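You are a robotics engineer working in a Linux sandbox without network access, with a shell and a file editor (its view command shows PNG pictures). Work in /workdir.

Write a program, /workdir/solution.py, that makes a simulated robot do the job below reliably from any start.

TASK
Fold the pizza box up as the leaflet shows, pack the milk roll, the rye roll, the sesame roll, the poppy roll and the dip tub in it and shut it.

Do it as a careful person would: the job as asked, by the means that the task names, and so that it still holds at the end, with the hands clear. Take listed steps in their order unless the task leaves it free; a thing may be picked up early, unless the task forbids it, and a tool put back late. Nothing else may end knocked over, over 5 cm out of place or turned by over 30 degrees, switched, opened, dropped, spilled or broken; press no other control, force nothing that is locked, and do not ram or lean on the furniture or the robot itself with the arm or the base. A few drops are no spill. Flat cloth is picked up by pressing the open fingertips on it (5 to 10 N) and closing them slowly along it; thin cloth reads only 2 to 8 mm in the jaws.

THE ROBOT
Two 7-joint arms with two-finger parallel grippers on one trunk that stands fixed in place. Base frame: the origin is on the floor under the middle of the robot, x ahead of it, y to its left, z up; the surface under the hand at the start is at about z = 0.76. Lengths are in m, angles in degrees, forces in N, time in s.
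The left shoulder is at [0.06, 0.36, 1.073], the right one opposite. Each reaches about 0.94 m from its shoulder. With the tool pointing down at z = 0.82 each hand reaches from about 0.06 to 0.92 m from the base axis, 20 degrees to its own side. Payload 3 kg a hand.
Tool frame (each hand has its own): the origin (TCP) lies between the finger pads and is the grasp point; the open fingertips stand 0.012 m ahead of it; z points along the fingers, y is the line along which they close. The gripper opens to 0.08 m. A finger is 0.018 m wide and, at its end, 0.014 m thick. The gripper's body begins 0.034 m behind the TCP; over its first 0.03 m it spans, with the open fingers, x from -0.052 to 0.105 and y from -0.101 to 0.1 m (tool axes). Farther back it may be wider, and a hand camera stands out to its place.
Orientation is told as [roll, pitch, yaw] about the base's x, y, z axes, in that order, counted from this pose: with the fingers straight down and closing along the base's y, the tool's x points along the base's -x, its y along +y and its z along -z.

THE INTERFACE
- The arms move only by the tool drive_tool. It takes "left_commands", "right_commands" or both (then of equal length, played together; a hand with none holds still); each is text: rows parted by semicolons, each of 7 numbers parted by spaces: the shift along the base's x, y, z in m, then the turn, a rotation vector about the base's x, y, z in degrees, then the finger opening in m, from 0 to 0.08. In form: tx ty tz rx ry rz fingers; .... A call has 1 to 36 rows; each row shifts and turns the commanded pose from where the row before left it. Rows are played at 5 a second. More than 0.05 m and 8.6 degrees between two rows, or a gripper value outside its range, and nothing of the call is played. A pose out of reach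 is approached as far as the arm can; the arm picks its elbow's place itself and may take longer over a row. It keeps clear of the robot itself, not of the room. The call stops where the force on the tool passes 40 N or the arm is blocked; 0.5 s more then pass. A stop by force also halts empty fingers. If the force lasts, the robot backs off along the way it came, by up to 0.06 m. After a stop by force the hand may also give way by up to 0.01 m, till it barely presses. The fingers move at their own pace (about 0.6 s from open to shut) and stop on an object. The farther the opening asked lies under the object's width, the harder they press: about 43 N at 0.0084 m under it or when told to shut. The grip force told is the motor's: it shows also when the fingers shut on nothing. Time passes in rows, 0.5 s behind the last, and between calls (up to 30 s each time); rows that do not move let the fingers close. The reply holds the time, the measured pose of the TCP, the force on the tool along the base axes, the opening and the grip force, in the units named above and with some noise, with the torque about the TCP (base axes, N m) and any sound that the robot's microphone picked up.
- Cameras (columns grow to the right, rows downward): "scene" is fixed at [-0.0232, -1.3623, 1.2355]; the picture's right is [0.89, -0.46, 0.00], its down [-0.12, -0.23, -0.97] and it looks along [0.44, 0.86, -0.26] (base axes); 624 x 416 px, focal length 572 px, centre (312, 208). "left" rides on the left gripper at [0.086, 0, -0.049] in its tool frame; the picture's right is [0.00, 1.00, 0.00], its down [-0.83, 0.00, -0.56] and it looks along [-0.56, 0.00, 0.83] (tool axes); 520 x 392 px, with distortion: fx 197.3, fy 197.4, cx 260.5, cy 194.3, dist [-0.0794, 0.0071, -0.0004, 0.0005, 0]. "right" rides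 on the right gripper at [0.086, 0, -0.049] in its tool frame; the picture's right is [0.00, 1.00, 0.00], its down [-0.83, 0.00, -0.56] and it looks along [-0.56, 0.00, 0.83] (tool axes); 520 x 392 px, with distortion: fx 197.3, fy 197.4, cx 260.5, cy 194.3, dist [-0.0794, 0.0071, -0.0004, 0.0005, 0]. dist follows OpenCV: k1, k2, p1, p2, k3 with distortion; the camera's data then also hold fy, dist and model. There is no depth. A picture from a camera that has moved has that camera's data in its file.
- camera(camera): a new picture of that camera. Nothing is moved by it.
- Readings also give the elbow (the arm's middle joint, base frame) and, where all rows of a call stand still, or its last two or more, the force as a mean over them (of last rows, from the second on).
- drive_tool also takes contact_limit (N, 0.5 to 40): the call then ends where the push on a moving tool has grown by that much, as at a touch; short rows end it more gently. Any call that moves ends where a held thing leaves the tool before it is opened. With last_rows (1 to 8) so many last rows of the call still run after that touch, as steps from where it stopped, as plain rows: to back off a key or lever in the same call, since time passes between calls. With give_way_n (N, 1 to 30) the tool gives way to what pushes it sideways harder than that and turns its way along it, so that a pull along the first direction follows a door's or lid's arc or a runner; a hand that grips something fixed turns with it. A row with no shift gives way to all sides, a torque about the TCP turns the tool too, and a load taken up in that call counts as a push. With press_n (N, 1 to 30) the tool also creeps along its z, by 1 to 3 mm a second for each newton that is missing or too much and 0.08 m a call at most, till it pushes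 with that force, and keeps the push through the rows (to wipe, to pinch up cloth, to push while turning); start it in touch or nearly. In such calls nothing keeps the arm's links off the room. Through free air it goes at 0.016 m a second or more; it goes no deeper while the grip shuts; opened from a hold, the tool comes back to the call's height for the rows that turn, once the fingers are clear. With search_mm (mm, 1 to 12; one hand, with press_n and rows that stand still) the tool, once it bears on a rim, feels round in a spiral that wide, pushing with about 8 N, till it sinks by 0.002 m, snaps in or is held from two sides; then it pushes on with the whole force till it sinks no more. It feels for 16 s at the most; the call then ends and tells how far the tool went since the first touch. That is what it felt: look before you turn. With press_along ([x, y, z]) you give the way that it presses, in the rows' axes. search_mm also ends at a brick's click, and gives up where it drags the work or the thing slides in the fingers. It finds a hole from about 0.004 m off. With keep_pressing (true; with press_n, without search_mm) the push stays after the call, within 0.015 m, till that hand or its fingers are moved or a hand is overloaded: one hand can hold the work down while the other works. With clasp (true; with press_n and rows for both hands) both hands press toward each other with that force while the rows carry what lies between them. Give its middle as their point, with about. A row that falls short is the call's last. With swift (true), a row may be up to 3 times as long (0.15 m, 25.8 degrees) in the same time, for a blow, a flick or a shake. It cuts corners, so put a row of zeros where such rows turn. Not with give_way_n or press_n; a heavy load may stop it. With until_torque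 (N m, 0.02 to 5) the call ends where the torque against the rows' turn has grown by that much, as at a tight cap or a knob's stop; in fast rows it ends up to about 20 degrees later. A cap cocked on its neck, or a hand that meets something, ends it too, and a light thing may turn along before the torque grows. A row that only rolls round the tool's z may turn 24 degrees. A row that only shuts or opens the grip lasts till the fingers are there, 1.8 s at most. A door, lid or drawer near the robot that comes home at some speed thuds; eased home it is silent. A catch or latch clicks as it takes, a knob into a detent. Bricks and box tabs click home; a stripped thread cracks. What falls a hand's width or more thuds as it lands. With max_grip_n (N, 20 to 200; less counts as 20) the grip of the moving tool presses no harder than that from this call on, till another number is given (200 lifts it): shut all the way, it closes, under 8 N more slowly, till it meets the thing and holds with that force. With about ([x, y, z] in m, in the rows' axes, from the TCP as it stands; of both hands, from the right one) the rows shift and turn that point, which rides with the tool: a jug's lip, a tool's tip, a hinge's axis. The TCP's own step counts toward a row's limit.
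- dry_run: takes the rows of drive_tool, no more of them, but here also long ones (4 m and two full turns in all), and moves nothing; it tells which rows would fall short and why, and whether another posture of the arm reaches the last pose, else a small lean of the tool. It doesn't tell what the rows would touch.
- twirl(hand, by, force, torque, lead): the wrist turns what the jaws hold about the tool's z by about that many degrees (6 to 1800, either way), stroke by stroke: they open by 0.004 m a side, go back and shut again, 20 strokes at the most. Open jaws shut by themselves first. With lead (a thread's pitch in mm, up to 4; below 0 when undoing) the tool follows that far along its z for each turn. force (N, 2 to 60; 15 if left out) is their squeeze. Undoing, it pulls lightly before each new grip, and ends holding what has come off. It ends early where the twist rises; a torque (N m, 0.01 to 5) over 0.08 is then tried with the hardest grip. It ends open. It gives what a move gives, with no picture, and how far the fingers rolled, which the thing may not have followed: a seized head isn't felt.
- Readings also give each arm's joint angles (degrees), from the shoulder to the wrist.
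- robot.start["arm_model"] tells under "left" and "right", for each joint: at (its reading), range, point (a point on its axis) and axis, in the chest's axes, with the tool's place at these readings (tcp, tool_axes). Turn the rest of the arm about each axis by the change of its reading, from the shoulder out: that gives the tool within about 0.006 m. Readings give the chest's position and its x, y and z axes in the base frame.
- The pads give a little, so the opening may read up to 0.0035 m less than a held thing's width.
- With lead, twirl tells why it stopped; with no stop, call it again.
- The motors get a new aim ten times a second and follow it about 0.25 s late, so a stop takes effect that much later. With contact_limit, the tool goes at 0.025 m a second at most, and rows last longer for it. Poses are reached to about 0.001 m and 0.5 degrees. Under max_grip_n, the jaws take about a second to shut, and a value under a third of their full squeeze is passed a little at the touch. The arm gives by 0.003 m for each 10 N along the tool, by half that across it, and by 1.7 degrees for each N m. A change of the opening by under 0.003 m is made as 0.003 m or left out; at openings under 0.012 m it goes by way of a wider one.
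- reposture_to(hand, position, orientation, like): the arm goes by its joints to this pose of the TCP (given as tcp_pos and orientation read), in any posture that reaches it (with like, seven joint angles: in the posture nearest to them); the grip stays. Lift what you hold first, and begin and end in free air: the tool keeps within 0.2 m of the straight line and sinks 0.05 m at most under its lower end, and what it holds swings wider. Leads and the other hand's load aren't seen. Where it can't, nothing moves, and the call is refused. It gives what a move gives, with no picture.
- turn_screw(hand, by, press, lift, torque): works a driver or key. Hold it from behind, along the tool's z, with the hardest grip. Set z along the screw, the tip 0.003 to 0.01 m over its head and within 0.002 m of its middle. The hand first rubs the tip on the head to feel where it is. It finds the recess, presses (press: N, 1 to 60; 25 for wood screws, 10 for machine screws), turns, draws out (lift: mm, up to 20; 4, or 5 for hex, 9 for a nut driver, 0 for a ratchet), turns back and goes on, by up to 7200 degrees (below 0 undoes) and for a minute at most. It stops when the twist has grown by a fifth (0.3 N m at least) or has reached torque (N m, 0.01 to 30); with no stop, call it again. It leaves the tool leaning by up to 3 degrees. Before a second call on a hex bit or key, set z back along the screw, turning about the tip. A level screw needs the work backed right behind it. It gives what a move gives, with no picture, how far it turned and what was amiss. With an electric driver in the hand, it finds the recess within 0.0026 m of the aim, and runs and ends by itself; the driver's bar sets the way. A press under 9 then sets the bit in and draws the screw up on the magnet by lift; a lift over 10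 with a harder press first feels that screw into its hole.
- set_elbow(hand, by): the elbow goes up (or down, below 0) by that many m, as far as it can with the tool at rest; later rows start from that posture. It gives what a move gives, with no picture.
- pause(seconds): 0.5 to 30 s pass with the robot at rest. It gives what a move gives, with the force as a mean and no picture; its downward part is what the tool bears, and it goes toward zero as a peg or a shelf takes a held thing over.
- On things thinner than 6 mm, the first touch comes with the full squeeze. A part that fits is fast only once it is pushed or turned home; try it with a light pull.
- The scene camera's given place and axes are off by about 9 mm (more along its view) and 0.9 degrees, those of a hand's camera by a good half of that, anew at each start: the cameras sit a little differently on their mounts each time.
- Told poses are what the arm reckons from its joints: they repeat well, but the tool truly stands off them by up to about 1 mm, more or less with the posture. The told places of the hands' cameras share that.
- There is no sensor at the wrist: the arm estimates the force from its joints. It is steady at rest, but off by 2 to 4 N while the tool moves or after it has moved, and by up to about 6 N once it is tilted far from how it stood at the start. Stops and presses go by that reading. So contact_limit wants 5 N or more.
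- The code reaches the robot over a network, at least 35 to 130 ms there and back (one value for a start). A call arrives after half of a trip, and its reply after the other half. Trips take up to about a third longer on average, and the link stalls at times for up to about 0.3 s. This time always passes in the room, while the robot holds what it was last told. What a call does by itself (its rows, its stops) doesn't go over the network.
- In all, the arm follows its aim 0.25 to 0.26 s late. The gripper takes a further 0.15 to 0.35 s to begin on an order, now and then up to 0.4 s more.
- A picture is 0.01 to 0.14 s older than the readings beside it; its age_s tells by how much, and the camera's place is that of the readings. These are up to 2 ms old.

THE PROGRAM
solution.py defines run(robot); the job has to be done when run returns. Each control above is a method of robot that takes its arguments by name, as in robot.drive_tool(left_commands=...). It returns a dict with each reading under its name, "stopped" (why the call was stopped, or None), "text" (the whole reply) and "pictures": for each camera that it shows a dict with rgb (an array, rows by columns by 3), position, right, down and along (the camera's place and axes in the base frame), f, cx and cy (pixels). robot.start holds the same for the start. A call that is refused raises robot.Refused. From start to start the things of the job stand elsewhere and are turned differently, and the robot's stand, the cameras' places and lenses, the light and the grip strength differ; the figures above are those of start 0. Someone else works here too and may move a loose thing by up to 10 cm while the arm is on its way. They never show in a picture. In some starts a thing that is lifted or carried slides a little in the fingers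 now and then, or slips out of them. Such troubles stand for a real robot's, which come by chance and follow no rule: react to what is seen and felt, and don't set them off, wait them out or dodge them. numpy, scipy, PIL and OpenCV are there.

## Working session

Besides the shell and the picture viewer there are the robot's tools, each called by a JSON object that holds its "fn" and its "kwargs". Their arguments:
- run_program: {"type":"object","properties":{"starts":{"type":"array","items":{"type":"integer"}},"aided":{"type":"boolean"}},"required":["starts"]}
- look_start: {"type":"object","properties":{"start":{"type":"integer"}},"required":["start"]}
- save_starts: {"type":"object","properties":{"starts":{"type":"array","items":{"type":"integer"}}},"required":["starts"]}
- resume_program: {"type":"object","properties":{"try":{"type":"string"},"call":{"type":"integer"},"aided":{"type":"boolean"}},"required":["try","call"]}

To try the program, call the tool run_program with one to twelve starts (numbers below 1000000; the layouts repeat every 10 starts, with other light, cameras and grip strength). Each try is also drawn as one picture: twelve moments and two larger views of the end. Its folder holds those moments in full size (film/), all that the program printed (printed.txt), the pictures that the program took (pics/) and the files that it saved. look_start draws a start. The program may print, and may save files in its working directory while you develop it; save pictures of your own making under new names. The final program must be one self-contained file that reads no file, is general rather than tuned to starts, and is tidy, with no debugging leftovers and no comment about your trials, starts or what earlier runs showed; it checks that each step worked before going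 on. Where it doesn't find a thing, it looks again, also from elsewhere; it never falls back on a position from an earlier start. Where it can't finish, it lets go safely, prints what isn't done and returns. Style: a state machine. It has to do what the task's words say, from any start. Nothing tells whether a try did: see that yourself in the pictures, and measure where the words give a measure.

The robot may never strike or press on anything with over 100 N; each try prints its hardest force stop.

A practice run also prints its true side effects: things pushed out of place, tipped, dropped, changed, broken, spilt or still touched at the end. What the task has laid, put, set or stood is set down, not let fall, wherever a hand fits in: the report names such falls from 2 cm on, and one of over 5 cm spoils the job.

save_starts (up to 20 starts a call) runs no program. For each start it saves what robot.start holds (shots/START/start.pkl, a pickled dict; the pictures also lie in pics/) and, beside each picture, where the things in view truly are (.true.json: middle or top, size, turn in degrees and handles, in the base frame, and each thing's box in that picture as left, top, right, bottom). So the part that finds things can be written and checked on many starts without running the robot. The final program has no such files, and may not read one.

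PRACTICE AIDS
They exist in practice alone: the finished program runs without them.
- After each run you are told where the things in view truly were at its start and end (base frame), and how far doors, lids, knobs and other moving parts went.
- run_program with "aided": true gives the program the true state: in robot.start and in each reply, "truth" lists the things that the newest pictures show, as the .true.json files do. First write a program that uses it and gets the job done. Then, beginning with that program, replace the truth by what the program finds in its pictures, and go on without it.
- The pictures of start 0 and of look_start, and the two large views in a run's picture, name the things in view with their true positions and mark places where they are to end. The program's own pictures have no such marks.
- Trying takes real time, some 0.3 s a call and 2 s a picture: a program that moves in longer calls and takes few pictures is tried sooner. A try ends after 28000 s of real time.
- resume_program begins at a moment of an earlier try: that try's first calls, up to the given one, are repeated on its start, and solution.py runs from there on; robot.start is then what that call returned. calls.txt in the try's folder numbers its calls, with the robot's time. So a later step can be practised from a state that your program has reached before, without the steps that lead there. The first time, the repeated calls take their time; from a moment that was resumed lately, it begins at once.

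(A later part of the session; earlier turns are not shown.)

```bash
cd /workdir && wc -l fin/*.py && cat fin/e_job.py
```

```text
  119 fin/a_geom.py
  114 fin/b_box.py
  356 fin/c_see.py
  148 fin/d_arms.py
  428 fin/e_job.py
  184 fin/f_lid.py
  106 fin/g_pack.py
   82 fin/h_shut.py
 1537 total


# ---------------------------------------------------------------- the job

SIDE_OF = {LEFT: NEAR, RIGHT: FAR}

# The flat blank: its centre of gravity and radius of gyration, and how far its middle stays from the table's edge.
GRAVITY_Y, GYRATION, ON_TABLE = -0.075, 0.17, 0.047
# How far from its shoulder the right hand can push the blank.
PUSH_REACH = 0.82
# Where along a wing it is worked on, and two finger openings.
WING_AT, ASTRIDE, JAWS = 0.14, 0.05, 0.068
# The openings tried on a good: the steps are fine, for the jaws may overshoot and dent a roll that is already squeezed.
GRIPS = np.arange(0.0505, 0.042, -0.0016)
# How high the fingertips stand over what a good lies on: below a roll's widest part.
GRIP_HEIGHT = 0.0075
# The squeeze (N) from which the fingers count as holding a good.
FELT = 0.65
# The angle at which the creased back wall rests, and that of the lid while its flap is pushed in.
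LID_REST, AJAR = 23.5, 68
# The goods' places in the box (x, y, the hand's yaw): a pinwheel that leaves room for the fingers, the wings and the flap.
SPOTS = dict(zip(GOODS, ((-0.054, -0.031, 0), (0.028, -0.057, 90), (0.054, 0.027, 0), (-0.029, 0.052, 90), (0, -0.002, -20))))

# Arm postures (joint angles).
ELBOWS_OUT = {LEFT: (-19, 33, 66, 121, -40, 51, -20), RIGHT: (-107, 45, 98, 149, -57, 56, -55)}
UNDER_RIM = (50, 10, -10, 145, -85, 35, -90)
LEANING_OUT = (-35, 55, 45, 95, -45, 85, 35)
AT_FLAT_WING = (22, 5, 20, 145, 120, 47, -65)
AT_WING = {LEFT: (20, -10, 20, 145, 60, 47, -40), RIGHT: (-20, 15, -20, 148, 60, 98, -32)}

# After trouble a state is tried again, or else the state named here; each at most so often.
AFTER_TROUBLE = {'start_far_side': 'place_blank', 'lock_tabs': 'inner_wall', 'flap': 'turn_back', 'wings': 'turn_back',
                 'square_wings': 'turn_back', 'grasp': 'find_good', 'tuck_flap': 'raise_lid', 'press_lid': 'raise_lid'}
MOST_TRIES = {'place_blank': 12, 'lock_tabs': 6, 'turn_back': 8, 'find_good': 8, 'grasp': 12, 'stow': 6, 'tuck_flap': 6}


class Job:
    """The state machine: each state does one step, checks it and returns the next state."""

    def __init__(self, robot):
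        self.robot, self.arms = robot, Arms(robot)
        self.mounts = {hand: np.zeros(6) for hand in HANDS}
        self.box, self.bends, self.creases = None, {}, []
        self.edge, self.goods_y = 0.0, None
        self.goods, self.good, self.in_hand, self.packed = {}, None, False, []
        self.locked = self.folded = False

    def work(self, state):
        tries, troubled = Counter(), False
        while state:
            name = state.__name__
            tries[name, self.good] += 1
            if tries[name, self.good] > MOST_TRIES.get(name, 4):
                return self.give_up()
            try:
                if troubled:
                    self.recover()
                state, troubled = state(), False
            except (Failed, self.robot.Refused) as trouble:
                print(f'{name}: {trouble}')
                state, troubled = getattr(self, AFTER_TROUBLE.get(name, name)), True

    def recover(self):
        """Frees both hands and looks how things stand."""
        self.arms.withdraw(keep=[LEFT] if self.in_hand else [])
        if self.edge:
            self.look(*([RIGHT] if self.in_hand or not self.mounts[LEFT].any() else HANDS))

    def give_up(self):
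        try:
            if self.in_hand:
                self.set_down(self.goods[self.good])
            self.arms.withdraw()
        except (Failed, self.robot.Refused) as trouble:
            print(f'letting go: {trouble}')
        undone = [] if self.folded else ['folding the box']
        undone += [f'packing the {name}' for name in GOODS if name not in self.packed]
        print('Not done:', ', '.join(undone + ['shutting the box']))

    # ------------------------------------------------------------ looking

    def view(self, hand):
        picture = self.robot.camera(camera=hand)['pictures'][hand]
        return View(hand, picture, robot_spheres(self.arms.reply), self.mounts[hand], self.edge)

    def view_from(self, hand, pose):
        self.arms.go(hand, pose, pose)
        return self.view(hand)

    def calibrate(self, hand, views):
        """Fits a camera's mount to the flat blank."""
        self.box = fit_box(views, self.box, self.bends, calibrate=[hand])[0]
        if not agrees(views, self.box, self.bends, 0.65):
            self.mounts[hand][:] = 0
            raise Failed('the views of the blank do not agree')

    def locate(self, views):
        """Measures the box's place and the creases in work; searches farther if it is not where it was left."""
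        box, bends = measure_box(views, self.box, self.bends, self.creases)
        if not agrees(views, box, bends, 0.7):
            found = fit_box(views, search_box(views, self.box, self.bends, 0.12, 24), self.bends)[0]
            box, bends = measure_box(views, found, self.bends, self.creases)
            if not agrees(views, box, bends, 0.6):
                raise Failed('the box does not look as it should')
        self.box, self.bends = box, bends

    def look(self, *hands):
        """These hands rise on both sides of the box and look at it."""
        focus, height = (-0.1, 0.2) if self.locked else (-0.01, 0.15)
        arms, (x, y, _) = self.arms, self.box.world((0, focus, 0))
        posts = {hand: BASE.pose((x, y - 0.15 * side, height), 90 * side, width=0.08) for hand, side in SIDE_OF.items()}
        for hand in hands:
            arms.release(hand)
        with suppress(OutOfReach):
            arms.move([{hand: arms.above(hand, height - 0.02) for hand in hands}, {hand: posts[hand] for hand in hands}])
        for hand in hands:
            with suppress(self.robot.Refused):
                arms.repose(hand, posts[hand], ELBOWS_OUT[hand])
        views = [self.view(hand) for hand in hands]
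        self.locate(views)
        return views

    def bend(self, name):
        return self.bends.get(name, 0.0)

    def expect(self, name, least, most=180):
        if not least <= self.bend(name) <= most:
            raise Failed(f'{name} stands at {self.bend(name):.0f} degrees')

    # ------------------------------------------------------------ the flat blank

    def survey(self):
        """Finds the blank and the table's edge, and calibrates the right camera on the blank."""
        arms = self.arms
        arms.go(LEFT, BASE.pose((0.46, 0.2, 0.34), 0, width=0.08))
        for y in (-0.22, -0.42, 0.0):
            views = [self.view_from(RIGHT, BASE.pose((0.5, y, 0.3), 0, width=0.08))]
            self.mounts[RIGHT][:] = 0
            self.box = fit_box(views, search_box(views, Frame(0.6, y, 0), {}, 0.3, 90), {}, calibrate=[RIGHT])[0]
            if agreement(views, self.box, {})[0] > 130:
                break
        else:
            raise Failed('the blank is not seen')
        for yaw, x, y in ((0, 0, -0.22), (0, 0, 0.04), (90, -0.03, -0.15), (180, -0.03, -0.22), (180, -0.03, 0.04)):
            views.append(self.view_from(RIGHT, self.box.pose((x, y, 0.18), yaw - self.box.angle, width=0.08)))
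            if yaw == 90:
                arms.repose(RIGHT, arms.aim[RIGHT], ELBOWS_OUT[RIGHT])
        self.calibrate(RIGHT, views)
        self.edge = find_table_edge(views, self.box)
        return self.survey_goods

    def survey_goods(self):
        """Finds out how near the goods lie, for the box has to stay clear of them."""
        for y, height in ((0.33, 0.25), (0.25, 0.2), (0.42, 0.2)):
            self.sight(BASE.pose((self.edge + 0.16, self.box.y + y, height), 0, width=0.08), 0.3)
            if len(self.goods) == len(GOODS):
                break
        if len(self.goods) < len(GOODS) - 1:
            raise Failed('the rolls and the tub are not seen')
        self.goods_y = min(good.y for good in self.goods.values())
        self.arms.go(LEFT, BASE.pose((0.46, 0.2, 0.34), 0, width=0.08))
        return self.place_blank

    def place_blank(self):
        """Pushes the blank by its far edge: till its corner is in reach, then square, then part way over the table's edge."""
        arms, box = self.arms, self.box
        way = box.x - self.edge - ON_TABLE
        if self.bend(('side', FAR)) >= 15:
            return self.near_side
        if way < 0.004 and abs(box.angle) < 2.5:
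            return self.start_far_side
        corner = (0.143, 0.115) if box.angle < 0 else (0.133, -0.265)
        too_far = np.linalg.norm(box.world((*corner, 0))[:2] - SHOULDERS[RIGHT]) - PUSH_REACH
        (x, y), yaw, width = (HALF_X + WALL, GRAVITY_Y), 180, 0.08
        if abs(box.angle) < 2 + 30 * way:
            places = [box, Frame(box.x - way, box.y - way * sin(box.angle / 2), 0)]
        elif too_far > 0:
            places = [box, Frame(*box.world((-1.2 * too_far - 0.01, 0, 0))[:2], box.angle)]
        else:
            (x, y), yaw, width = corner, 160, 0.0
            pivot = (0, GRAVITY_Y - GYRATION ** 2 / (y - GRAVITY_Y), 0)
            places = [box.turned(angle, pivot) for angle in np.linspace(0, -box.angle, 8)]

        def at(place, gap=0.0, height=0.001):
            return place.pose((x + gap, y, height), yaw, lean_x=-22, width=width, on=(-0.009, 0.0 if width else 0.014, 0))

        arms.over(RIGHT, at(box, 0.012, 0.012))
        arms.go(RIGHT, at(box, 0.012), step=0.003)
        arms.go(RIGHT, *[at(place) for place in places], at(places[-1], 0.008, 0.005), step=0.006)
        self.box = places[-1]
        arms.go(RIGHT, at(self.box, 0.008, 0.05))
        self.locate([self.view_from(RIGHT, self.box.pose((0.05, GRAVITY_Y, 0.18), 180, width=0.08))])
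        return self.place_blank

    def start_far_side(self):
        """Pins the far side and tilts the rest of the blank up, so that the far side stands off the table."""
        arms, name = self.arms, ('side', FAR)
        if not self.mounts[LEFT].any():
            views = self.look(RIGHT)
            views += [self.view_from(LEFT, self.box.pose((x, y, 0.18), yaw, width=0.08))
                      for yaw, x, y in ((0, 0.02, 0.1), (-90, 0, 0.1), (-180, 0.03, 0.1))]
            self.calibrate(LEFT, views)
        box, self.creases = self.box, [name, 'back wall']

        def under(angle, gap=0.0):
            along, down = vec(-cos(angle), 0, sin(angle)), vec(-sin(angle), 0, -cos(angle))
            rim = vec(HALF_X - gap, 0.075, CARD / 2) + (2 * HALF_X + WALL) * along + CARD / 2 * down
            lean = np.interp(angle, (0, 30), (35, 25))
            return box.pose(rim, -180 - lean / 4, lean_x=-lean, lean_y=15, on=(0.009, 0, -0.017))

        arms.over(LEFT, box.pose((-0.18, 0.08, 0.04), -180))
        arms.go(LEFT, under(0, 0.025))
        arms.hold(RIGHT, box.pose((HALF_X + 0.028, -0.035, CARD), 180, lean_x=8))
        arms.go(LEFT, under(0, 0.004), step=0.01)
        arms.go(LEFT, *[under(angle) for angle in (*np.linspace(0, 62, 16), *np.linspace(62, 30, 6))])
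        arms.release(RIGHT)
        arms.go(RIGHT, arms.aim[RIGHT].moved(box.way(0.02, 0, 0.05)))
        arms.go(LEFT, *[under(angle) for angle in np.linspace(30, 0, 12)], under(0, 0.025),
                box.pose((-0.18, 0.08, 0.04), -180))
        self.box, self.bends[name] = Frame(*box.world((0.024, 0, 0))[:2], box.angle - 2.5), 24
        self.look(*HANDS)
        self.expect(name, 15)
        return self.near_side

    # ------------------------------------------------------------ sides and ears

    def fold_side(self, side):
        """Pushes a side far over, so that it springs back to upright."""
        arms, box, name = self.arms, self.box, ('side', side)
        hand, start = LEFT if side == NEAR else RIGHT, min(self.bend(name), 80)

        def at(angle):
            panel = fold({name: angle})[name]
            lean = np.interp(angle, (90, 140), (-35, -25)) if side == NEAR else 20
            if side == FAR and angle < 90:
                tips = np.maximum(panel.at(WALL, 0.06) - vec(0, 0, 0.013), (-1, -1, 0.005))
                return against(box, panel, tips, 180, lean, way=(1, 0, 0))
            return against(box, panel, panel.at(np.interp(angle, (90, 140), (0.04, 0.047)), 0.06), side * 180, lean)

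        arms.over(hand, box.pose((side * 0.18, -side * 0.07, 0.06), side * 180))
        arms.go(hand, at(start).moved(box.way(side * 0.02, 0, 0.005)))
        arms.go(hand, at(start).moved(box.way(side * 0.01, 0, 0)), step=0.01)
        arms.go(hand, *[at(angle) for angle in np.linspace(start, 146, 26)])
        arms.press(hand, 29, box.way(-side * sin(20), 0, -cos(20)), limit=0.03)
        arms.go(hand, *[at(angle) for angle in np.linspace(146, 68, 10)])
        self.bends.update({name: 88, ('ear', side, FRONT): -28, ('ear', side, BACK): -28})

    def near_side(self):
        self.creases = SIDES + ['back wall']
        self.arms.hold(RIGHT, self.box.pose((0.005, -0.1, CARD), 180))
        self.fold_side(NEAR)
        self.arms.over(LEFT, self.box.pose((-0.1, 0.17, 0.13), -180))
        self.look(*HANDS)
        self.expect(('side', NEAR), 80)
        return self.far_side

    def far_side(self):
        self.arms.hold(LEFT, self.box.pose((-0.005, 0.1, CARD), 0))
        self.fold_side(FAR)
        self.creases, self.bends['back wall'] = SIDES, 0.0
        self.look(RIGHT)
        self.expect(('side', FAR), 80)
        return self.back_ears

    def shift_blank(self, x):
        """Slides the blank by its far side to this x, and as near to the left arm as the goods allow."""
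        arms, goal = self.arms, Frame(x, min(-0.15, self.goods_y - 0.27), 0)
        if np.linalg.norm(goal.origin - self.box.origin) < 0.005 and abs(self.box.angle) < 1.5:
            return
        self.stand_aside(LEFT)
        grips = [place.pose((HALF_X, -0.03, 0.022), 90) for place in (self.box, goal)]
        arms.over(RIGHT, grips[0].opened(0.03))
        arms.wait(RIGHT, 0.0)
        arms.go(RIGHT, grips[0].raised(0.0005), grips[1].raised(0.0005), grips[1], step=0.015, swing=2)
        arms.wait(RIGHT, 0.03)
        self.box = goal
        self.look(*HANDS)

    def fold_ear(self, side, end):
        """Squeezes an ear onto its side like pliers, so that it springs back to square.

        The fingers begin low and rise, which lifts the ear over the edge of the flat panel beside it."""
        arms, box, hand = self.arms, self.box, LEFT if end == FRONT else RIGHT
        corner = vec(side * (HALF_X + 0.035 * cos(self.bends['side', side])), end * 0.093, 0)

        def at(angle, gap=0.0):
            reach, half = np.interp(angle, (0, 120), (0.038, 0.045)), angle / 2
            depth, height = reach * sin(half) - CARD / 2 * cos(half) - 0.009 - gap, np.interp(angle, (-8, 24), (0.013, 0.023))
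            return box.pose(corner - vec(side * depth * cos(half), end * depth * sin(half), -height),
                            -end * (90 + side * (90 - half)), width=min(0.08, 2 * reach * cos(half) + CARD * sin(half)))

        start = np.clip(self.bends['ear', side, end] - 4, -30, 70)
        arms.over(hand, at(start, 0.012).opened(0.08))
        arms.go(hand, *[at(angle) for angle in np.linspace(start, 160, 26)], *[at(160)] * 3)
        arms.wait(hand, 0.08)
        arms.go(hand, *[at(angle, 0.004).opened(0.08) for angle in np.linspace(160, 75, 8)])
        self.bends['ear', side, end] = 87

    def fold_ears(self, end):
        names = [name for name in EARS if name[2] == end]
        self.creases = SIDES + names
        for name in names:
            if self.bends[name] < 73:
                self.fold_ear(*name[1:])
        self.look(LEFT if end == FRONT else RIGHT)
        for name in names:
            self.expect(name, 73)
        self.creases = SIDES

    def back_ears(self):
        """The lid is pressed flat first, or an ear would catch on its edge."""
        self.shift_blank(max(self.box.x, 0.53))
        if self.bend(('side', NEAR)) < 78:
            return self.near_side
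        self.arms.hold(LEFT, self.box.pose((-0.005, 0.1, CARD), 0))
        self.arms.hold(RIGHT, self.box.pose((0, -0.18, CARD), 90))
        self.fold_ears(BACK)
        return self.front_ears

    def front_ears(self):
        self.shift_blank(self.edge + ON_TABLE)
        self.arms.hold(RIGHT, self.box.pose((0, -0.16, CARD), 90))
        self.fold_ears(FRONT)
        return self.square_sides

    def square_sides(self):
        """Nudges both sides upright, so that the ears lie where the inner wall will close over them."""
        arms, box = self.arms, self.box
        if RIGHT not in arms.holds:
            arms.hold(RIGHT, box.pose((0, -0.16, CARD), 90))
        for side in (NEAR, FAR):
            outside, inside, clear = (box.pose((side * (HALF_X + CARD / 2 + 0.009 + gap), 0.06, 0.04), -180)
                                      for gap in (0.016, -0.003, 0.006))
            arms.over(LEFT, outside)
            arms.go(LEFT, inside, clear, step=0.004)
            self.bends['side', side] = 90
        self.look(*HANDS)
        for name in SIDES:
            self.expect(name, 84, 96)
        return self.front_wall

    # ------------------------------------------------------------ the front wall

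    def front_wall(self):
        """Lifts the front wall by the overhanging edge of the inner wall."""
        self.creases = ['front wall']
        if self.bend('front wall') >= 20:
            return self.inner_wall
        self.shift_blank(self.edge + ON_TABLE)
        arms, box = self.arms, self.box

        def at(angle, gap=0.0):
            panel = fold({'front wall': angle, 'wall top': 0.06 * angle, 'inner wall': 0.05 * angle})['inner wall']
            return against(box, panel, panel.at(0.02, -0.075), -180, lean_x=-38, gap=gap)

        outside = at(0, 0.005).moved(box.way(-0.025, 0, 0))
        arms.repose(LEFT, outside.raised(0.16), UNDER_RIM)
        arms.go(LEFT, outside)
        arms.hold(RIGHT, box.pose((0, -0.122, CARD), 180))
        arms.go(LEFT, at(0, 0.003), step=0.01)
        arms.go(LEFT, *[at(angle) for angle in (*np.linspace(0, 90, 20), *np.linspace(90, 28, 10))])
        arms.go(LEFT, at(28).moved(box.way(-0.04, 0, 0)))
        arms.go(LEFT, arms.above(LEFT, 0.19))
        self.bends['front wall'] = 36
        arms.repose(LEFT, box.pose((0, 0.2, 0.18), -90), ELBOWS_OUT[LEFT])
        arms.wait(LEFT, 0.08)
        self.locate([self.view(LEFT)])
        self.expect('front wall', 20)
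        return self.inner_wall

    def inner_wall(self):
        """Raises the front wall, rolls its top over the ears and pinches the inner wall down."""
        arms, box, width, start = self.arms, self.box, 0.04, self.bends['front wall']
        self.creases = ['front wall', 'wall top', 'inner wall']
        if RIGHT not in arms.holds:
            arms.hold(RIGHT, box.pose((0, -0.122, CARD), 180))

        def inner(wall, curl):
            return fold({'front wall': wall, 'wall top': 0.52 * curl, 'inner wall': 0.48 * curl})['inner wall']

        def behind(wall, curl, gap=0.0):
            panel, lean = inner(wall, curl), np.interp(wall + curl, (60, 120), (22, 0))
            corner = panel.at(0.0525) - vec(0, 0, np.interp(wall, (30, 90), (0.02, 0.009)))
            tips = corner - BASE.pose(corner, -180, lean_y=lean).axes[:, 1] * (width / 2 + 0.014)
            return against(box, panel, tips, -180, lean_y=lean, gap=gap, width=width, fingers=(1,), way=(0, 1, 0))

        def upon(wall, curl, u, back):
            return box.pose(inner(wall, curl).at(u, 0, -CARD / 2), -180, width=width, on=(0, width / 2 + back, 0))

        def jaws(opening, height, y=None):
            return box.pose((0, y or 0.099 - opening / 2, height), -180, width=opening)

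        arms.over(LEFT, behind(start, 0, 0.015), 0.16)
        arms.go(LEFT, *[behind(wall, 0.12 * (wall - start)) for wall in np.linspace(start, 90, 14)])
        arms.go(LEFT, behind(90, 14), behind(90, 22), *[upon(90, curl, 0.044, 0.014) for curl in np.linspace(30, 60, 6)],
                *[upon(wall, curl, 0.044, 0.014) for wall, curl in np.linspace((90, 60), (88, 90), 6)],
                *[upon(88, curl, 0.03, 0) for curl in np.linspace(90, 112, 5)])
        arms.go(LEFT, arms.aim[LEFT].raised(-0.022), *[jaws(0.033, 0.0285)] * 2, jaws(0.033, 0.016), step=0.003)
        arms.go(LEFT, *[jaws(0.026, 0.016)] * 2, *[jaws(0.02, 0.016)] * 2,
                *[jaws(0, 0.016, y) for y in (0.09, 0.092, 0.093, 0.093)])
        return self.lock_tabs

    def lock_tabs(self):
        """Rocks the pinched wall and presses its top with the palm, till the tabs click into their slots."""
        arms, box = self.arms, self.box

        def rocked(lean, width=0.0):
            return box.pose((0, 0.093, 0.036), -180, lean_y=lean, width=width, on=(0, 0, -0.02))

        arms.clicks = 0
        arms.wait(LEFT, 0.0)
        arms.go(LEFT, rocked(10), rocked(10), swing=3)
        for lean in (5, 2, 0, -3, -6):
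            if not arms.clicks:
                arms.go(LEFT, rocked(lean), swing=0.7)
        arms.go(LEFT, *[rocked(0, 0.016)] * 3)
        arms.go(LEFT, rocked(0, 0.016).raised(-0.005), step=0.003)
        arms.press(LEFT, 20, limit=0.01)
        arms.go(LEFT, rocked(0, 0.016))
        if not arms.clicks:
            return self.lock_tabs
        self.bends.update({'front wall': 90, 'wall top': 88, 'inner wall': 92})
        self.creases = []
        if not agrees(self.look(*HANDS), self.box, self.bends, 0.3, ['front wall', 'wall top']):
            self.creases = ['front wall', 'wall top', 'inner wall']
            raise Failed('the front wall has sprung open')
        self.locked = True
        return self.back_wall
```

```bash
cd /workdir && cat fin/a_geom.py fin/b_box.py && cat tmp/x14.py && cat mk.py
```

```text
"""Folds the pizza box, packs four rolls and the dip tub in it and shuts it."""
import re
from collections import Counter
from contextlib import suppress

import cv2
import numpy as np
from scipy.optimize import least_squares, linear_sum_assignment
from scipy.spatial.transform import Rotation

LEFT, RIGHT = 'left', 'right'
HANDS = (LEFT, RIGHT)
TABLE_Z = 0.76
SHOULDERS = {LEFT: (0.06, 0.36), RIGHT: (0.06, -0.36)}
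TIP = 0.012
TOOL_DOWN = np.diag([-1.0, 1.0, -1.0])


class Failed(Exception):
    """A step cannot be finished."""


# ---------------------------------------------------------------- geometry

def vec(*a):
    return np.array(a, float)


def sin(degrees):
    return np.sin(np.radians(degrees))


def cos(degrees):
    return np.cos(np.radians(degrees))


def unit(a):
    return a / np.maximum(np.linalg.norm(a, axis=-1, keepdims=True), 1e-12)


def turn(axis, degrees):
    return Rotation.from_rotvec(np.radians(degrees) * unit(vec(*axis))).as_matrix()


def wrap(degrees, near=0.0):
    return (degrees - near + 180) % 360 - 180 + near


class Pose:
    """A hand: its TCP, its lean from upright, its yaw (not wrapped) and its opening."""

    def __init__(self, p, lean, yaw, width):
        self.p, self.lean, self.yaw, self.width = vec(*p), lean, yaw, width
        self.axes = lean @ turn((0, 0, 1), yaw) @ TOOL_DOWN

    @staticmethod
    def from_axes(p, axes, near, width):
        back = -axes[:, 2]
        hinge = np.cross((0, 0, 1), back)
        lean = turn(hinge, np.degrees(np.arctan2(np.linalg.norm(hinge), back[2])))
        flat = lean.T @ axes @ TOOL_DOWN
        return Pose(p, lean, wrap(np.degrees(np.arctan2(flat[1, 0], flat[0, 0])), near), width)

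    def moved(self, shift):
        return Pose(self.p + shift, self.lean, self.yaw, self.width)

    def raised(self, dz):
        return self.moved(vec(0, 0, dz))

    def opened(self, width):
        return Pose(self.p, self.lean, self.yaw, width)

    def carried(self, start, goal):
        """This pose, if it rides along with a frame from `start` to `goal`."""
        swing = goal.axes @ start.axes.T
        return Pose(goal.world(start.local(self.p)), swing @ self.lean @ swing.T, self.yaw + goal.angle - start.angle, self.width)

    def rows_to(self, other, step, swing):
        lean = np.degrees(Rotation.from_matrix(other.lean @ self.lean.T).magnitude())
        rows = max(np.linalg.norm(other.p - self.p) / step, (abs(other.yaw - self.yaw) + lean) / swing)
        return max(1, int(np.ceil(rows - 1e-6)))

    def toward(self, other, share):
        swing = Rotation.from_matrix(other.lean @ self.lean.T).as_rotvec()
        return Pose(self.p + share * (other.p - self.p), Rotation.from_rotvec(share * swing).as_matrix() @ self.lean,
                    self.yaw + share * (other.yaw - self.yaw), other.width)


class Frame:
    """A frame on the table. In the box's frame +y is the front and +x the side far from the robot at first."""

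    def __init__(self, x, y, angle):
        self.x, self.y, self.angle = x, y, angle
        self.origin, self.axes = vec(x, y, TABLE_Z), turn((0, 0, 1), angle)

    def world(self, points):
        return self.origin + np.asarray(points, float) @ self.axes.T

    def local(self, points):
        return (np.asarray(points, float) - self.origin) @ self.axes

    def way(self, *direction):
        return self.axes @ vec(*direction)

    def toward(self, other, share):
        return Frame(*((1 - share) * vec(self.x, self.y, self.angle) + share * vec(other.x, other.y, other.angle)))

    def turned(self, angle, about):
        pivot = self.world(about)
        return Frame(*(pivot + turn((0, 0, 1), angle) @ (self.origin - pivot))[:2], self.angle + angle)

    def pose(self, at, yaw, lean_x=0.0, lean_y=0.0, width=0.0, on=(0, 0, 0)):
        """The point `on` (tool axes, from between the fingertips) lies at `at`; the wrist leans toward +x and +y."""
        lean = self.axes @ turn((1, 0, 0), -lean_y) @ turn((0, 1, 0), lean_x) @ self.axes.T
        pose = Pose(self.world(at), lean, self.angle + yaw, width)
        return pose.moved(-pose.axes @ (vec(*on) + vec(0, 0, TIP)))


BASE = Frame(0.0, 0.0, 0.0)


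# ---------------------------------------------------------------- the box

CARD = 0.003
HALF_X, HALF_Y, WALL = 0.0915, 0.0965, 0.053
NEAR, FAR = -1, 1
FRONT, BACK = 1, -1
SIDES = [('side', side) for side in (NEAR, FAR)]
WINGS = [('wing', side) for side in (NEAR, FAR)]
EARS = [('ear', side, end) for side in (FAR, NEAR) for end in (FRONT, BACK)]


def both_ways(*half):
    return list(half) + [(u, -v) for u, v in half[::-1]]


def cut_blank():
    """Panel: parent, hinge point and direction away from the hinge (in the parent), outline (away from, along the hinge)."""
    cut = {'base': (None, None, None, both_ways((-HALF_Y, HALF_X), (HALF_Y, HALF_X))),
           'front wall': ('base', (HALF_Y, 0), (1, 0), both_ways((0, HALF_X), (WALL, HALF_X))),
           'wall top': ('front wall', (WALL, 0), (1, 0), both_ways((0, 0.089), (0.007, 0.089))),
           'inner wall': ('wall top', (0.007, 0), (1, 0), both_ways((0, 0.089), (0.051, 0.0868))),
           'back wall': ('base', (-HALF_Y, 0), (-1, 0), both_ways((0, HALF_X), (WALL, HALF_X))),
           'lid': ('back wall', (WALL, 0), (1, 0), both_ways((0, 0.088), (0.184, 0.088))),
           'flap': ('lid', (0.184, 0), (1, 0), both_ways((0, 0.0832), (0.0455, 0.071)))}
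    ear = ((0, 0.002), (0.0593, 0.002), (0.0593, 0.0415), (0.042, 0.0515), (0, 0.0515))
    wing = ((0, 0.0052), (0.015, 0.0115), (0.03, 0.0275), (0.039, 0.0432), (0.045, 0.058), (0.045, 0.158), (0, 0.178))
    for side in (NEAR, FAR):
        cut['side', side] = ('base', (0, side * HALF_X), (0, side), both_ways((0, 0.093), (WALL, 0.093)))
        cut['wing', side] = ('lid', (0, -side * 0.088), (0, -side), [(u, side * v) for u, v in wing])
        for end in (FRONT, BACK):
            way = -side * end
            cut['ear', side, end] = (('side', side), (0, way * 0.093), (0, way), [(u, -way * v) for u, v in ear])
    return cut


CUT = cut_blank()


class Panel:
    """A panel in the box's frame: u leads away from its hinge, v along it, n is its inner face's normal."""

    def __init__(self, origin, u, v, n, outline):
        self.origin, self.u, self.v, self.n, self.outline = origin, u, v, n, np.array(outline, float)

    def at(self, u, v=0.0, n=0.0):
        return self.origin + np.multiply.outer(u, self.u) + np.multiply.outer(v, self.v) + n * self.n

    def covers(self, points):
        u, v = (points - self.origin) @ self.u, (points - self.origin) @ self.v
        corners = self.outline
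        edges = np.roll(corners, -1, 0) - corners
        sides = edges[:, 0] * (v[:, None] - corners[:, 1]) - edges[:, 1] * (u[:, None] - corners[:, 0])
        return (sides >= 0).all(1) | (sides <= 0).all(1)

    def crosses(self, eye, points):
        """Whether the rays from the eye through the points meet the panel."""
        rays = points - eye
        reach = (self.origin - eye) @ self.n / (rays @ self.n + 1e-12)
        return (reach > 0) & self.covers(eye + reach[:, None] * rays)


def fold(angles):
    """All panels, with the creases at these angles."""
    panels = {'base': Panel(vec(0, 0, CARD / 2), vec(0, 1, 0), vec(1, 0, 0), vec(0, 0, 1), CUT['base'][3])}
    for name, (parent, hinge, away, outline) in CUT.items():
        if parent:
            p, c, s = panels[parent], cos(angles.get(name, 0.0)), sin(angles.get(name, 0.0))
            u, v = away[0] * p.u + away[1] * p.v, away[0] * p.v - away[1] * p.u
            panels[name] = Panel(p.at(*hinge), c * u + s * p.n, v, c * p.n - s * u, outline)
    return panels


def edge_samples(outline, spacing=0.007):
    """Rows of u, v and the outward direction, all round an outline."""
    corners, rows = np.array(outline, float), []
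    for a, b in zip(corners, np.roll(corners, -1, 0)):
        count = max(1, round(np.linalg.norm(b - a) / spacing))
        out = unit(vec(b[1] - a[1], a[0] - b[0]))
        out *= np.sign(out @ (a - corners.mean(0)))
        rows += [(*(a + (b - a) * (i + 0.5) / count), *out) for i in range(count)]
    return np.array(rows)


EDGES = {name: edge_samples(cut[3]) for name, cut in CUT.items()}
EDGE_OWNERS = np.concatenate([[i] * len(rows) for i, rows in enumerate(EDGES.values())])


def edge_points(panels):
    return np.vstack([panels[name].at(rows[:, 0], rows[:, 1]) for name, rows in EDGES.items()])


def finger_points(width=0.0, fingers=(-1, 1)):
    """Points on the fingers' surface, in tool axes from between the fingertips."""
    ring = ((-1, 0), (0, 0), (1, 0), (-1, 0.5), (1, 0.5), (-1, 1), (-0.5, 1), (0, 1), (0.5, 1), (1, 1))
    return np.array([(a * np.interp(d, (0, 0.046), (0.009, 0.0105)),
                      finger * (width / 2 + b * np.interp(d, (0, 0.036), (0.014, 0.0264))), -d)
                     for d in np.linspace(0, 0.046, 47) for finger in fingers for a, b in ring])


def against(frame, panel, at, yaw, lean_x=0.0, lean_y=0.0, gap=0.0, width=0.0, fingers=(-1, 1), way=None):
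    """Fingertips at `at`, moved along `way` (else outward) till the fingers just touch the panel's outer face."""
    way = -panel.n if way is None else vec(*way)
    points = at + finger_points(width, fingers) @ BASE.pose(at, yaw, lean_x, lean_y).axes.T
    depth = ((points - panel.origin) @ panel.n + CARD / 2) / -(way @ panel.n)
    over = panel.covers(points + depth[:, None] * way)
    return frame.pose(at + ((depth[over] if over.any() else depth).max() + gap) * way, yaw, lean_x, lean_y, width)


def pinch(frame, at, back, camera, width=0.0, out=0.0):
    """The TCP lies at `at`, or `out` from there; the wrist and the camera lie in these two directions."""
    axes = frame.axes @ np.column_stack([camera, np.cross(camera, back), -back])
    return Pose.from_axes(frame.world(at + out * back), axes, 0, width)

def exp(job):
    global PUSH_REACH
    job.survey(); job.survey_goods(); box = job.box
    corner = (0.143, 0.115) if box.angle < 0 else (0.133, -0.265)
    PUSH_REACH = np.linalg.norm(box.world((*corner, 0))[:2] - SHOULDERS[RIGHT]) - 0.055
    job.work(job.place_blank)
"""mk.py [final] [RESUME=run@call] [STOP=state] [CHEAT=1] [SAVE=1] [VERBOSE=0] [RETRY=1]"""
import sys, glob, base64, subprocess
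src = ''.join(open(f).read() for f in sorted(glob.glob('/workdir/fin/*.py')))
if 'final' not in sys.argv:
    o = dict(RESUME='', STOP='', CHEAT='0', SAVE='1', VERBOSE='1', RETRY='0', TRACE='0', EXP=''); o.update(a.split('=') for a in sys.argv[1:]); call = 0; blob = ''
    if o['RESUME']:
        run, call = o['RESUME'].split('@'); call = int(call)
        f = glob.glob('/workdir/runs/%s*/**/state%03d.pkl' % (run, call), recursive=True)[0]; blob = base64.b64encode(open(f, 'rb').read()).decode(); print('resume', f)
    src += '\n\nRESUME = %r\nCALL0 = %d\nSTOP = %r\n' % (blob, call, o['STOP']) + ''.join('%s = %s\n' % (k, o[k]) for k in ('CHEAT', 'SAVE', 'VERBOSE', 'RETRY', 'TRACE')) + open('/workdir/dev/harness.py').read()
if 'final' not in sys.argv and o['EXP']: src += open('/workdir/tmp/%s.py' % o['EXP']).read()
open('/workdir/solution.py', 'w').write(src)
subprocess.run([sys.executable, '-c', 'import solution'], cwd='/workdir')
```

```bash
cd /workdir && cat fin/d_arms.py fin/f_lid.py
```

```text
# ---------------------------------------------------------------- moving

class Stopped(Failed):
    """A move was cut short."""


class OutOfReach(Stopped):
    """A hand came as near to its aim as the arm allows."""


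class Arms:
    """Both arms, driven through absolute poses. `aim` follows the robot's commanded poses."""

    def __init__(self, robot):
        self.robot, self.reply, self.clicks = robot, robot.start, 0
        self.aim = {hand: BASE.pose((0, 0, 0), 0, width=0.08) for hand in HANDS}
        self.holds, self.grips = set(), set()
        self.sync(*HANDS)

    def read(self, hand, name):
        return np.array(self.reply[f'{hand}_{name}'])

    def measured(self, hand):
        axes = Rotation.from_euler('xyz', self.read(hand, 'orientation'), degrees=True).as_matrix() @ TOOL_DOWN
        return Pose.from_axes(self.read(hand, 'tcp_pos'), axes, self.aim[hand].yaw, self.aim[hand].width)

    def sync(self, *hands):
        self.aim.update({hand: self.measured(hand) for hand in hands})

    def move(self, waypoints, step=0.04, swing=8.0):
        """Plays straight legs through the waypoints, each a dict of poses by hand."""
        hands = [hand for hand in HANDS if any(hand in waypoint for waypoint in waypoints)]
        path, here = [], self.aim
        for waypoint in waypoints:
            there = {**here, **waypoint}
            rows = max(here[hand].rows_to(there[hand], step, swing) for hand in hands)
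            path += [{hand: here[hand].toward(there[hand], (i + 1) / rows) for hand in hands} for i in range(rows)]
            here = there
        for first in range(0, len(path), 36):
            played = self.play(hands, path[first:first + 36])
            if self.reply['stopped']:
                return self.move(path[min(first + played, len(path) - 1):], step, swing)

    def play(self, hands, path):
        """One call. It may end early where a pinched thing leaves the fingers; any other stop raises."""
        commands = {}
        for hand in hands:
            poses = [self.aim[hand]] + [row[hand] for row in path]
            rows = [(*(b.p - a.p), *Rotation.from_matrix(b.axes @ a.axes.T).as_rotvec(degrees=True), b.width)
                    for a, b in zip(poses, poses[1:])]
            commands[hand + '_commands'] = '; '.join(' '.join(f'{value:.5f}' for value in row) for row in rows)
        self.reply = self.robot.drive_tool(**commands)
        self.clicks += 'click' in self.reply['text']
        stop = self.reply['stopped'] or ('out of reach' if 'out of reach' in self.reply['text'] else '')
        row = re.search(r'row (\d+)', stop)
        played = min(int(row[1]), len(path)) if row else len(path)
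        self.aim.update(path[played - 1])
        if 'left the tool' in stop:
            self.sync(*hands)
        elif stop:
            self.sync(*(HANDS if 'passed its limit' in stop else hands))
            raise Stopped(stop.split(';')[0]) if self.reply['stopped'] else OutOfReach(stop)
        return played

    def go(self, hand, *poses, **pace):
        self.move([{hand: pose} for pose in poses], **pace)

    def wait(self, hand, width):
        """Stands still while the fingers go to this opening."""
        self.go(hand, *[self.aim[hand].opened(width)] * 4)

    def squeeze(self, hand):
        """The force between the fingers at rest, as a mean: single readings are noisy."""
        self.robot.pause(seconds=0.5)
        return np.mean([self.robot.pause(seconds=0.5)[hand + '_finger_force'] for _ in range(4)])

    def above(self, hand, height):
        return self.aim[hand].raised(max(0.0, TABLE_Z + height - self.aim[hand].p[2]))

    def over(self, hand, pose, height=0.12):
        """Rises to a height, crosses over and comes straight down to the pose."""
        self.release(hand)
        self.go(hand, self.above(hand, height), pose.raised(max(0.0, TABLE_Z + height - pose.p[2])), pose)

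    def repose(self, hand, pose, like=None):
        """Goes by the joints, to the posture nearest to `like` or else to the plain one with the elbow up."""
        if like is None:
            side, (x, y) = 1 if hand == LEFT else -1, pose.p[:2] - SHOULDERS[hand]
            bearing = -side * np.degrees(np.arctan2(y, x))
            like = (bearing - 15, 20, 15, 130, 0, 40, bearing + side * pose.yaw)
        orientation = Rotation.from_matrix(pose.axes @ TOOL_DOWN).as_euler('xyz', degrees=True)
        self.reply = self.robot.reposture_to(hand=hand, position=pose.p.tolist(), orientation=orientation.tolist(),
                                             like=[float(angle) for angle in like])
        self.aim[hand] = pose.opened(self.aim[hand].width)
        self.sync(hand)
        if self.reply['stopped']:
            raise Stopped(self.reply['stopped'].split(';')[0])

    def press(self, hand, force, way=(0, 0, -1), limit=0.012):
        """Creeps on till the hand pushes with about this force; the push stays."""
        for _ in range(8):
            missing = force + self.read(hand, 'contact_force') @ way
            if missing < 2 or limit <= 0:
                break
            depth = min(missing / 3500, 0.005)
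            self.go(hand, self.aim[hand].moved(depth * np.asarray(way)), step=0.003)
            limit -= depth

    def hold(self, hand, pose):
        """Pins the card to the table with the open fingertips."""
        self.over(hand, pose.opened(0.08).raised(0.012))
        self.holds.add(hand)
        self.go(hand, pose.opened(0.08).raised(-0.003), step=0.002)
        self.press(hand, 24)

    def release(self, hand):
        if hand in self.holds:
            self.holds.remove(hand)
            self.go(hand, self.aim[hand].raised(0.028), step=0.01)

    def pinch(self, hand, pose=None):
        """Shuts the fingers on card, here or on the way to a pose."""
        self.go(hand, *[(pose or self.aim[hand]).opened(0.0)] * 4)
        self.grips.add(hand)
        self.check_grip(hand)

    def check_grip(self, hand):
        if not 0.0015 < self.read(hand, 'gripper_width') < 0.008:
            raise Failed(f'the {hand} hand does not hold the card')

    def let_go(self, hand, width, back):
        """Opens the fingers and draws them back along themselves."""
        self.grips.discard(hand)
        pose = self.aim[hand].opened(width)
        self.go(hand, pose, pose, pose, pose.moved(-back * pose.axes[:, 2]))

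    def withdraw(self, keep=()):
        """Frees the hands from whatever they were at, a pinning hand last. The hands in `keep` do not open."""
        for hand in sorted(HANDS, key=self.holds.__contains__):
            self.holds.discard(hand)
            if self.aim[hand].p[2] < TABLE_Z + 0.19:
                width = self.aim[hand].width
                with suppress(OutOfReach):
                    self.let_go(hand, width if hand in keep else max(width, 0.03), 0.07)
                with suppress(OutOfReach):
                    self.go(hand, self.above(hand, 0.13))

    # ------------------------------------------------------------ the lid's creases

    def stand_aside(self, hand):
        side = SIDE_OF[hand]
        self.arms.over(hand, BASE.pose((0.5, self.box.y - 0.38 * side, 0.26), 90 * side, width=0.08), 0.2)

    def grip_side(self, hand):
        """Pinches a side: the left hand the near one, the right hand the far one, leaning clear of the lid."""
        arms = self.arms
        if hand in arms.grips:
            return
        if hand == RIGHT:
            grip = self.box.pose((HALF_X, 0.045, 0.031), 90, lean_y=25, width=0.03)
        else:
            grip = self.box.pose((-HALF_X, 0.045, 0.022), -90, width=0.03)
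        self.stand_aside(LEFT if hand == RIGHT else RIGHT)
        arms.repose(hand, grip.raised(0.13), LEANING_OUT if hand == RIGHT else None)
        arms.go(hand, grip)
        arms.pinch(hand)

    def carry(self, hand, goal):
        """Slides the box by the pinched side. It turns while it is farthest from the robot."""
        arms, box, grip = self.arms, self.box, self.arms.aim[hand]

        def at(share):
            way = box.toward(goal, min(1, 1.5 * share) if goal.x > box.x else max(0, 1.5 * share - 0.5))
            return grip.carried(box, Frame(way.x, way.y, box.toward(goal, share).angle))

        rows = 3 + int(max(abs(goal.angle - box.angle) / 4, np.linalg.norm(goal.origin - box.origin) / 0.012))
        arms.go(hand, *[at(share).raised(0.0005) for share in np.linspace(0, 1, rows)], at(1))
        self.box = goal

    def lid_place(self, x, angle=-90):
        return Frame(x, min(-0.15, self.goods_y - 0.19), angle)

    def wing_grip(self, side, back, angle, width=0.0, out=0.0):
        panels = fold({'back wall': back, ('wing', side): angle})
        wing = panels['wing', side]
        return pinch(self.box, wing.at(0.033, side * WING_AT), wing.u, panels['lid'].u, width, out)

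    def back_wall(self):
        """Turns the lid toward the robot, out over the table's edge, and lifts it by a wing till the back wall stands."""
        arms = self.arms
        self.grip_side(RIGHT)
        self.carry(RIGHT, self.lid_place(min(self.edge + 0.24, 0.65)))
        self.look(LEFT)
        self.creases, start = ['back wall'], self.bend('back wall')

        def at(back, *grip):
            return self.wing_grip(NEAR, back, *grip)

        arms.repose(LEFT, at(start, 25, 0.045, 0.04).raised(0.17), AT_FLAT_WING)
        arms.go(LEFT, at(start, 25, 0.045, 0.04).raised(-0.008))
        arms.go(LEFT, at(start, 25, 0.045).raised(-0.008), step=0.01)
        arms.pinch(LEFT, at(start, 25))
        arms.go(LEFT, *[at(back, 18) for back in np.linspace(start, 92, 20)])
        arms.check_grip(LEFT)
        arms.go(LEFT, *[at(back, 8) for back in np.linspace(92, LID_REST, 10)])
        arms.let_go(LEFT, 0.04, 0.07)
        self.bends['back wall'] = LID_REST
        return self.flap

    def flap(self):
        """Creases the lid's flap, but only so far that its spring will hold the lid shut."""
        arms, back, start = self.arms, self.bend('back wall'), self.bend('flap')
        box = self.lid_place(0.67, -105)

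        def at(angle, width=0.0, out=0.0):
            flap = fold({'back wall': back, 'flap': angle})['flap']
            return pinch(box, flap.at(0.036, 0.064), cos(65) * flap.u + sin(65) * flap.v,
                         sin(65) * flap.u - cos(65) * flap.v, width, out)

        if RIGHT not in arms.grips:
            self.grip_side(RIGHT)
            arms.repose(LEFT, at(start, 0.07, 0.11).raised(0.1), AT_FLAT_WING)
        arms.go(LEFT, at(start, 0.07, 0.11))
        self.carry(RIGHT, box)
        arms.go(LEFT, at(start, 0.07), step=0.02)
        arms.pinch(LEFT)
        arms.go(LEFT, *[at(angle) for angle in np.linspace(start, 100, 15)])
        arms.check_grip(LEFT)
        arms.go(LEFT, *[at(angle) for angle in np.linspace(100, 50, 8)])
        arms.let_go(LEFT, 0.03, 0.11)
        self.bends['flap'] = 50
        return self.wings

    def lid_between_hands(self):
        """Lays the box so that both hands can get at the wings."""
        arms = self.arms
        self.grip_side(RIGHT)
        self.carry(RIGHT, self.lid_place(max(0.6, self.edge + 0.115)))
        arms.let_go(RIGHT, 0.03, 0.1)
        arms.go(RIGHT, arms.aim[RIGHT].moved(vec(0, -0.15, 0.08)))

    def wings(self):
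        """Pinches both wings and turns them up, one after the other, so that the hands pass each other."""
        arms, back, low = self.arms, self.bend('back wall'), 44
        start = min(low, np.mean([self.bend(name) for name in WINGS]))
        far_off = [RIGHT] if RIGHT in arms.grips else HANDS
        self.lid_between_hands()

        def at(hand, angle, *grip):
            return self.wing_grip(SIDE_OF[hand], back, angle, *grip)

        def both(angle, *grip):
            return {hand: at(hand, angle, *grip) for hand in HANDS}

        for hand in far_off:
            arms.repose(hand, at(hand, start, 0.07, 0.07).raised(0.08), AT_WING[hand])
        arms.move([both(start, 0.07, 0.06)])
        arms.move([both(start, 0.07)], step=0.02)
        for hand in HANDS:
            arms.pinch(hand)
        for hand in HANDS:
            arms.go(hand, *[at(hand, angle) for angle in np.linspace(start, 102, 16)])
            arms.check_grip(hand)
            arms.go(hand, *[at(hand, angle) for angle in np.linspace(102, low, 9)])
        arms.move([both(low, 0.03)] * 3 + [both(low, 0.03, 0.05)])
        arms.grips.clear()
        self.bends.update(dict.fromkeys(WINGS, low))
        return self.square_wings

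    def square_wings(self):
        """Squeezes both wings flat onto the lid like pliers, so that they spring back to square."""
        arms, panels, wide = self.arms, fold({'back wall': self.bend('back wall')}), 0.036
        start = min(self.bend(name) for name in WINGS)
        if abs(self.box.angle + 90) > 8:
            self.lid_between_hands()

        def both(slope, out, up, width=wide, on=0.014):
            """The point `on` behind the upper fingertip lies `out` from and `up` over each wing's hinge."""
            poses = {}
            for hand, side in SIDE_OF.items():
                wing = panels['wing', side]
                back, across = cos(slope) * wing.u + sin(slope) * wing.n, cos(slope) * wing.n - sin(slope) * wing.u
                tips = wing.at(out, side * WING_AT, up) - across * (width / 2 + on)
                poses[hand] = pinch(self.box, tips, back, panels['lid'].u, width, TIP)
            return poses

        def edge(angle, gap=0.0):
            return both(70, 0.045 * cos(angle) + CARD / 2 + gap, 0.045 * sin(angle) - np.interp(angle, (50, 90), (0.016, 0.012)))

        def face(angle, slope):
            return both(slope, 0.034 * cos(angle) + CARD / 2, 0.034 * sin(angle))

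        def jaws(out, width, middle=0.01):
            return both(0, out, middle + width / 2, width, 0.0)

        clear = both(70, 0.08, 0.12, on=0.0)
        arms.move([clear])
        for hand in HANDS:
            arms.repose(hand, clear[hand], AT_WING[hand])
        arms.move([both(70, 0.06, 0.06), edge(start, 0.012)] + [edge(angle) for angle in np.linspace(start, 90, 7)]
                  + [face(96, 70)] + [face(102, slope) for slope in np.linspace(70, 0, 11)])
        arms.move([jaws(-0.011, wide, 0.006), jaws(-0.016, wide)] + [jaws(-0.016, 0.024)] * 3
                  + [jaws(out, 0.024) for out in (-0.022, -0.028, -0.034, -0.04)] + [jaws(-0.04, 0.0)] * 4)
        squeezed = [arms.read(hand, 'gripper_width') for hand in HANDS]
        arms.move([jaws(-0.04, 0.07)] * 3 + [jaws(-0.04, 0.07, 0.026)] * 2
                  + [jaws(0.025, 0.07, 0.026), both(30, 0.06, 0.06, on=0.0), clear], step=0.02)
        if not all(0.004 < width < 0.012 for width in squeezed):
            raise Failed('a wing has slipped past the fingers')
        self.bends.update(dict.fromkeys(WINGS, 93))
        return self.turn_back

    def turn_back(self):
        """Turns the box's front to the goods, with the lid over the table again, and checks the lid's creases."""
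        arms = self.arms
        if self.box.angle < -98:
            self.lid_between_hands()
        self.look(*HANDS)
        self.grip_side(LEFT)
        for room in (0.19, 0.172):
            self.carry(LEFT, Frame(max(self.edge + 0.11, 0.5), min(-0.105, self.goods_y - room), 0))
        arms.let_go(LEFT, 0.03, 0.08)
        self.creases = ['back wall', 'flap'] + WINGS
        self.look(*HANDS)
        wings = min(self.bend(name) for name in WINGS)
        for state, angle, least in ((self.back_wall, self.bend('back wall'), 12), (self.flap, self.bend('flap'), 25),
                                    (self.wings, wings, 35), (self.square_wings, wings, 84)):
            if angle < least:
                return state
        self.folded = True
        return self.find_good
```

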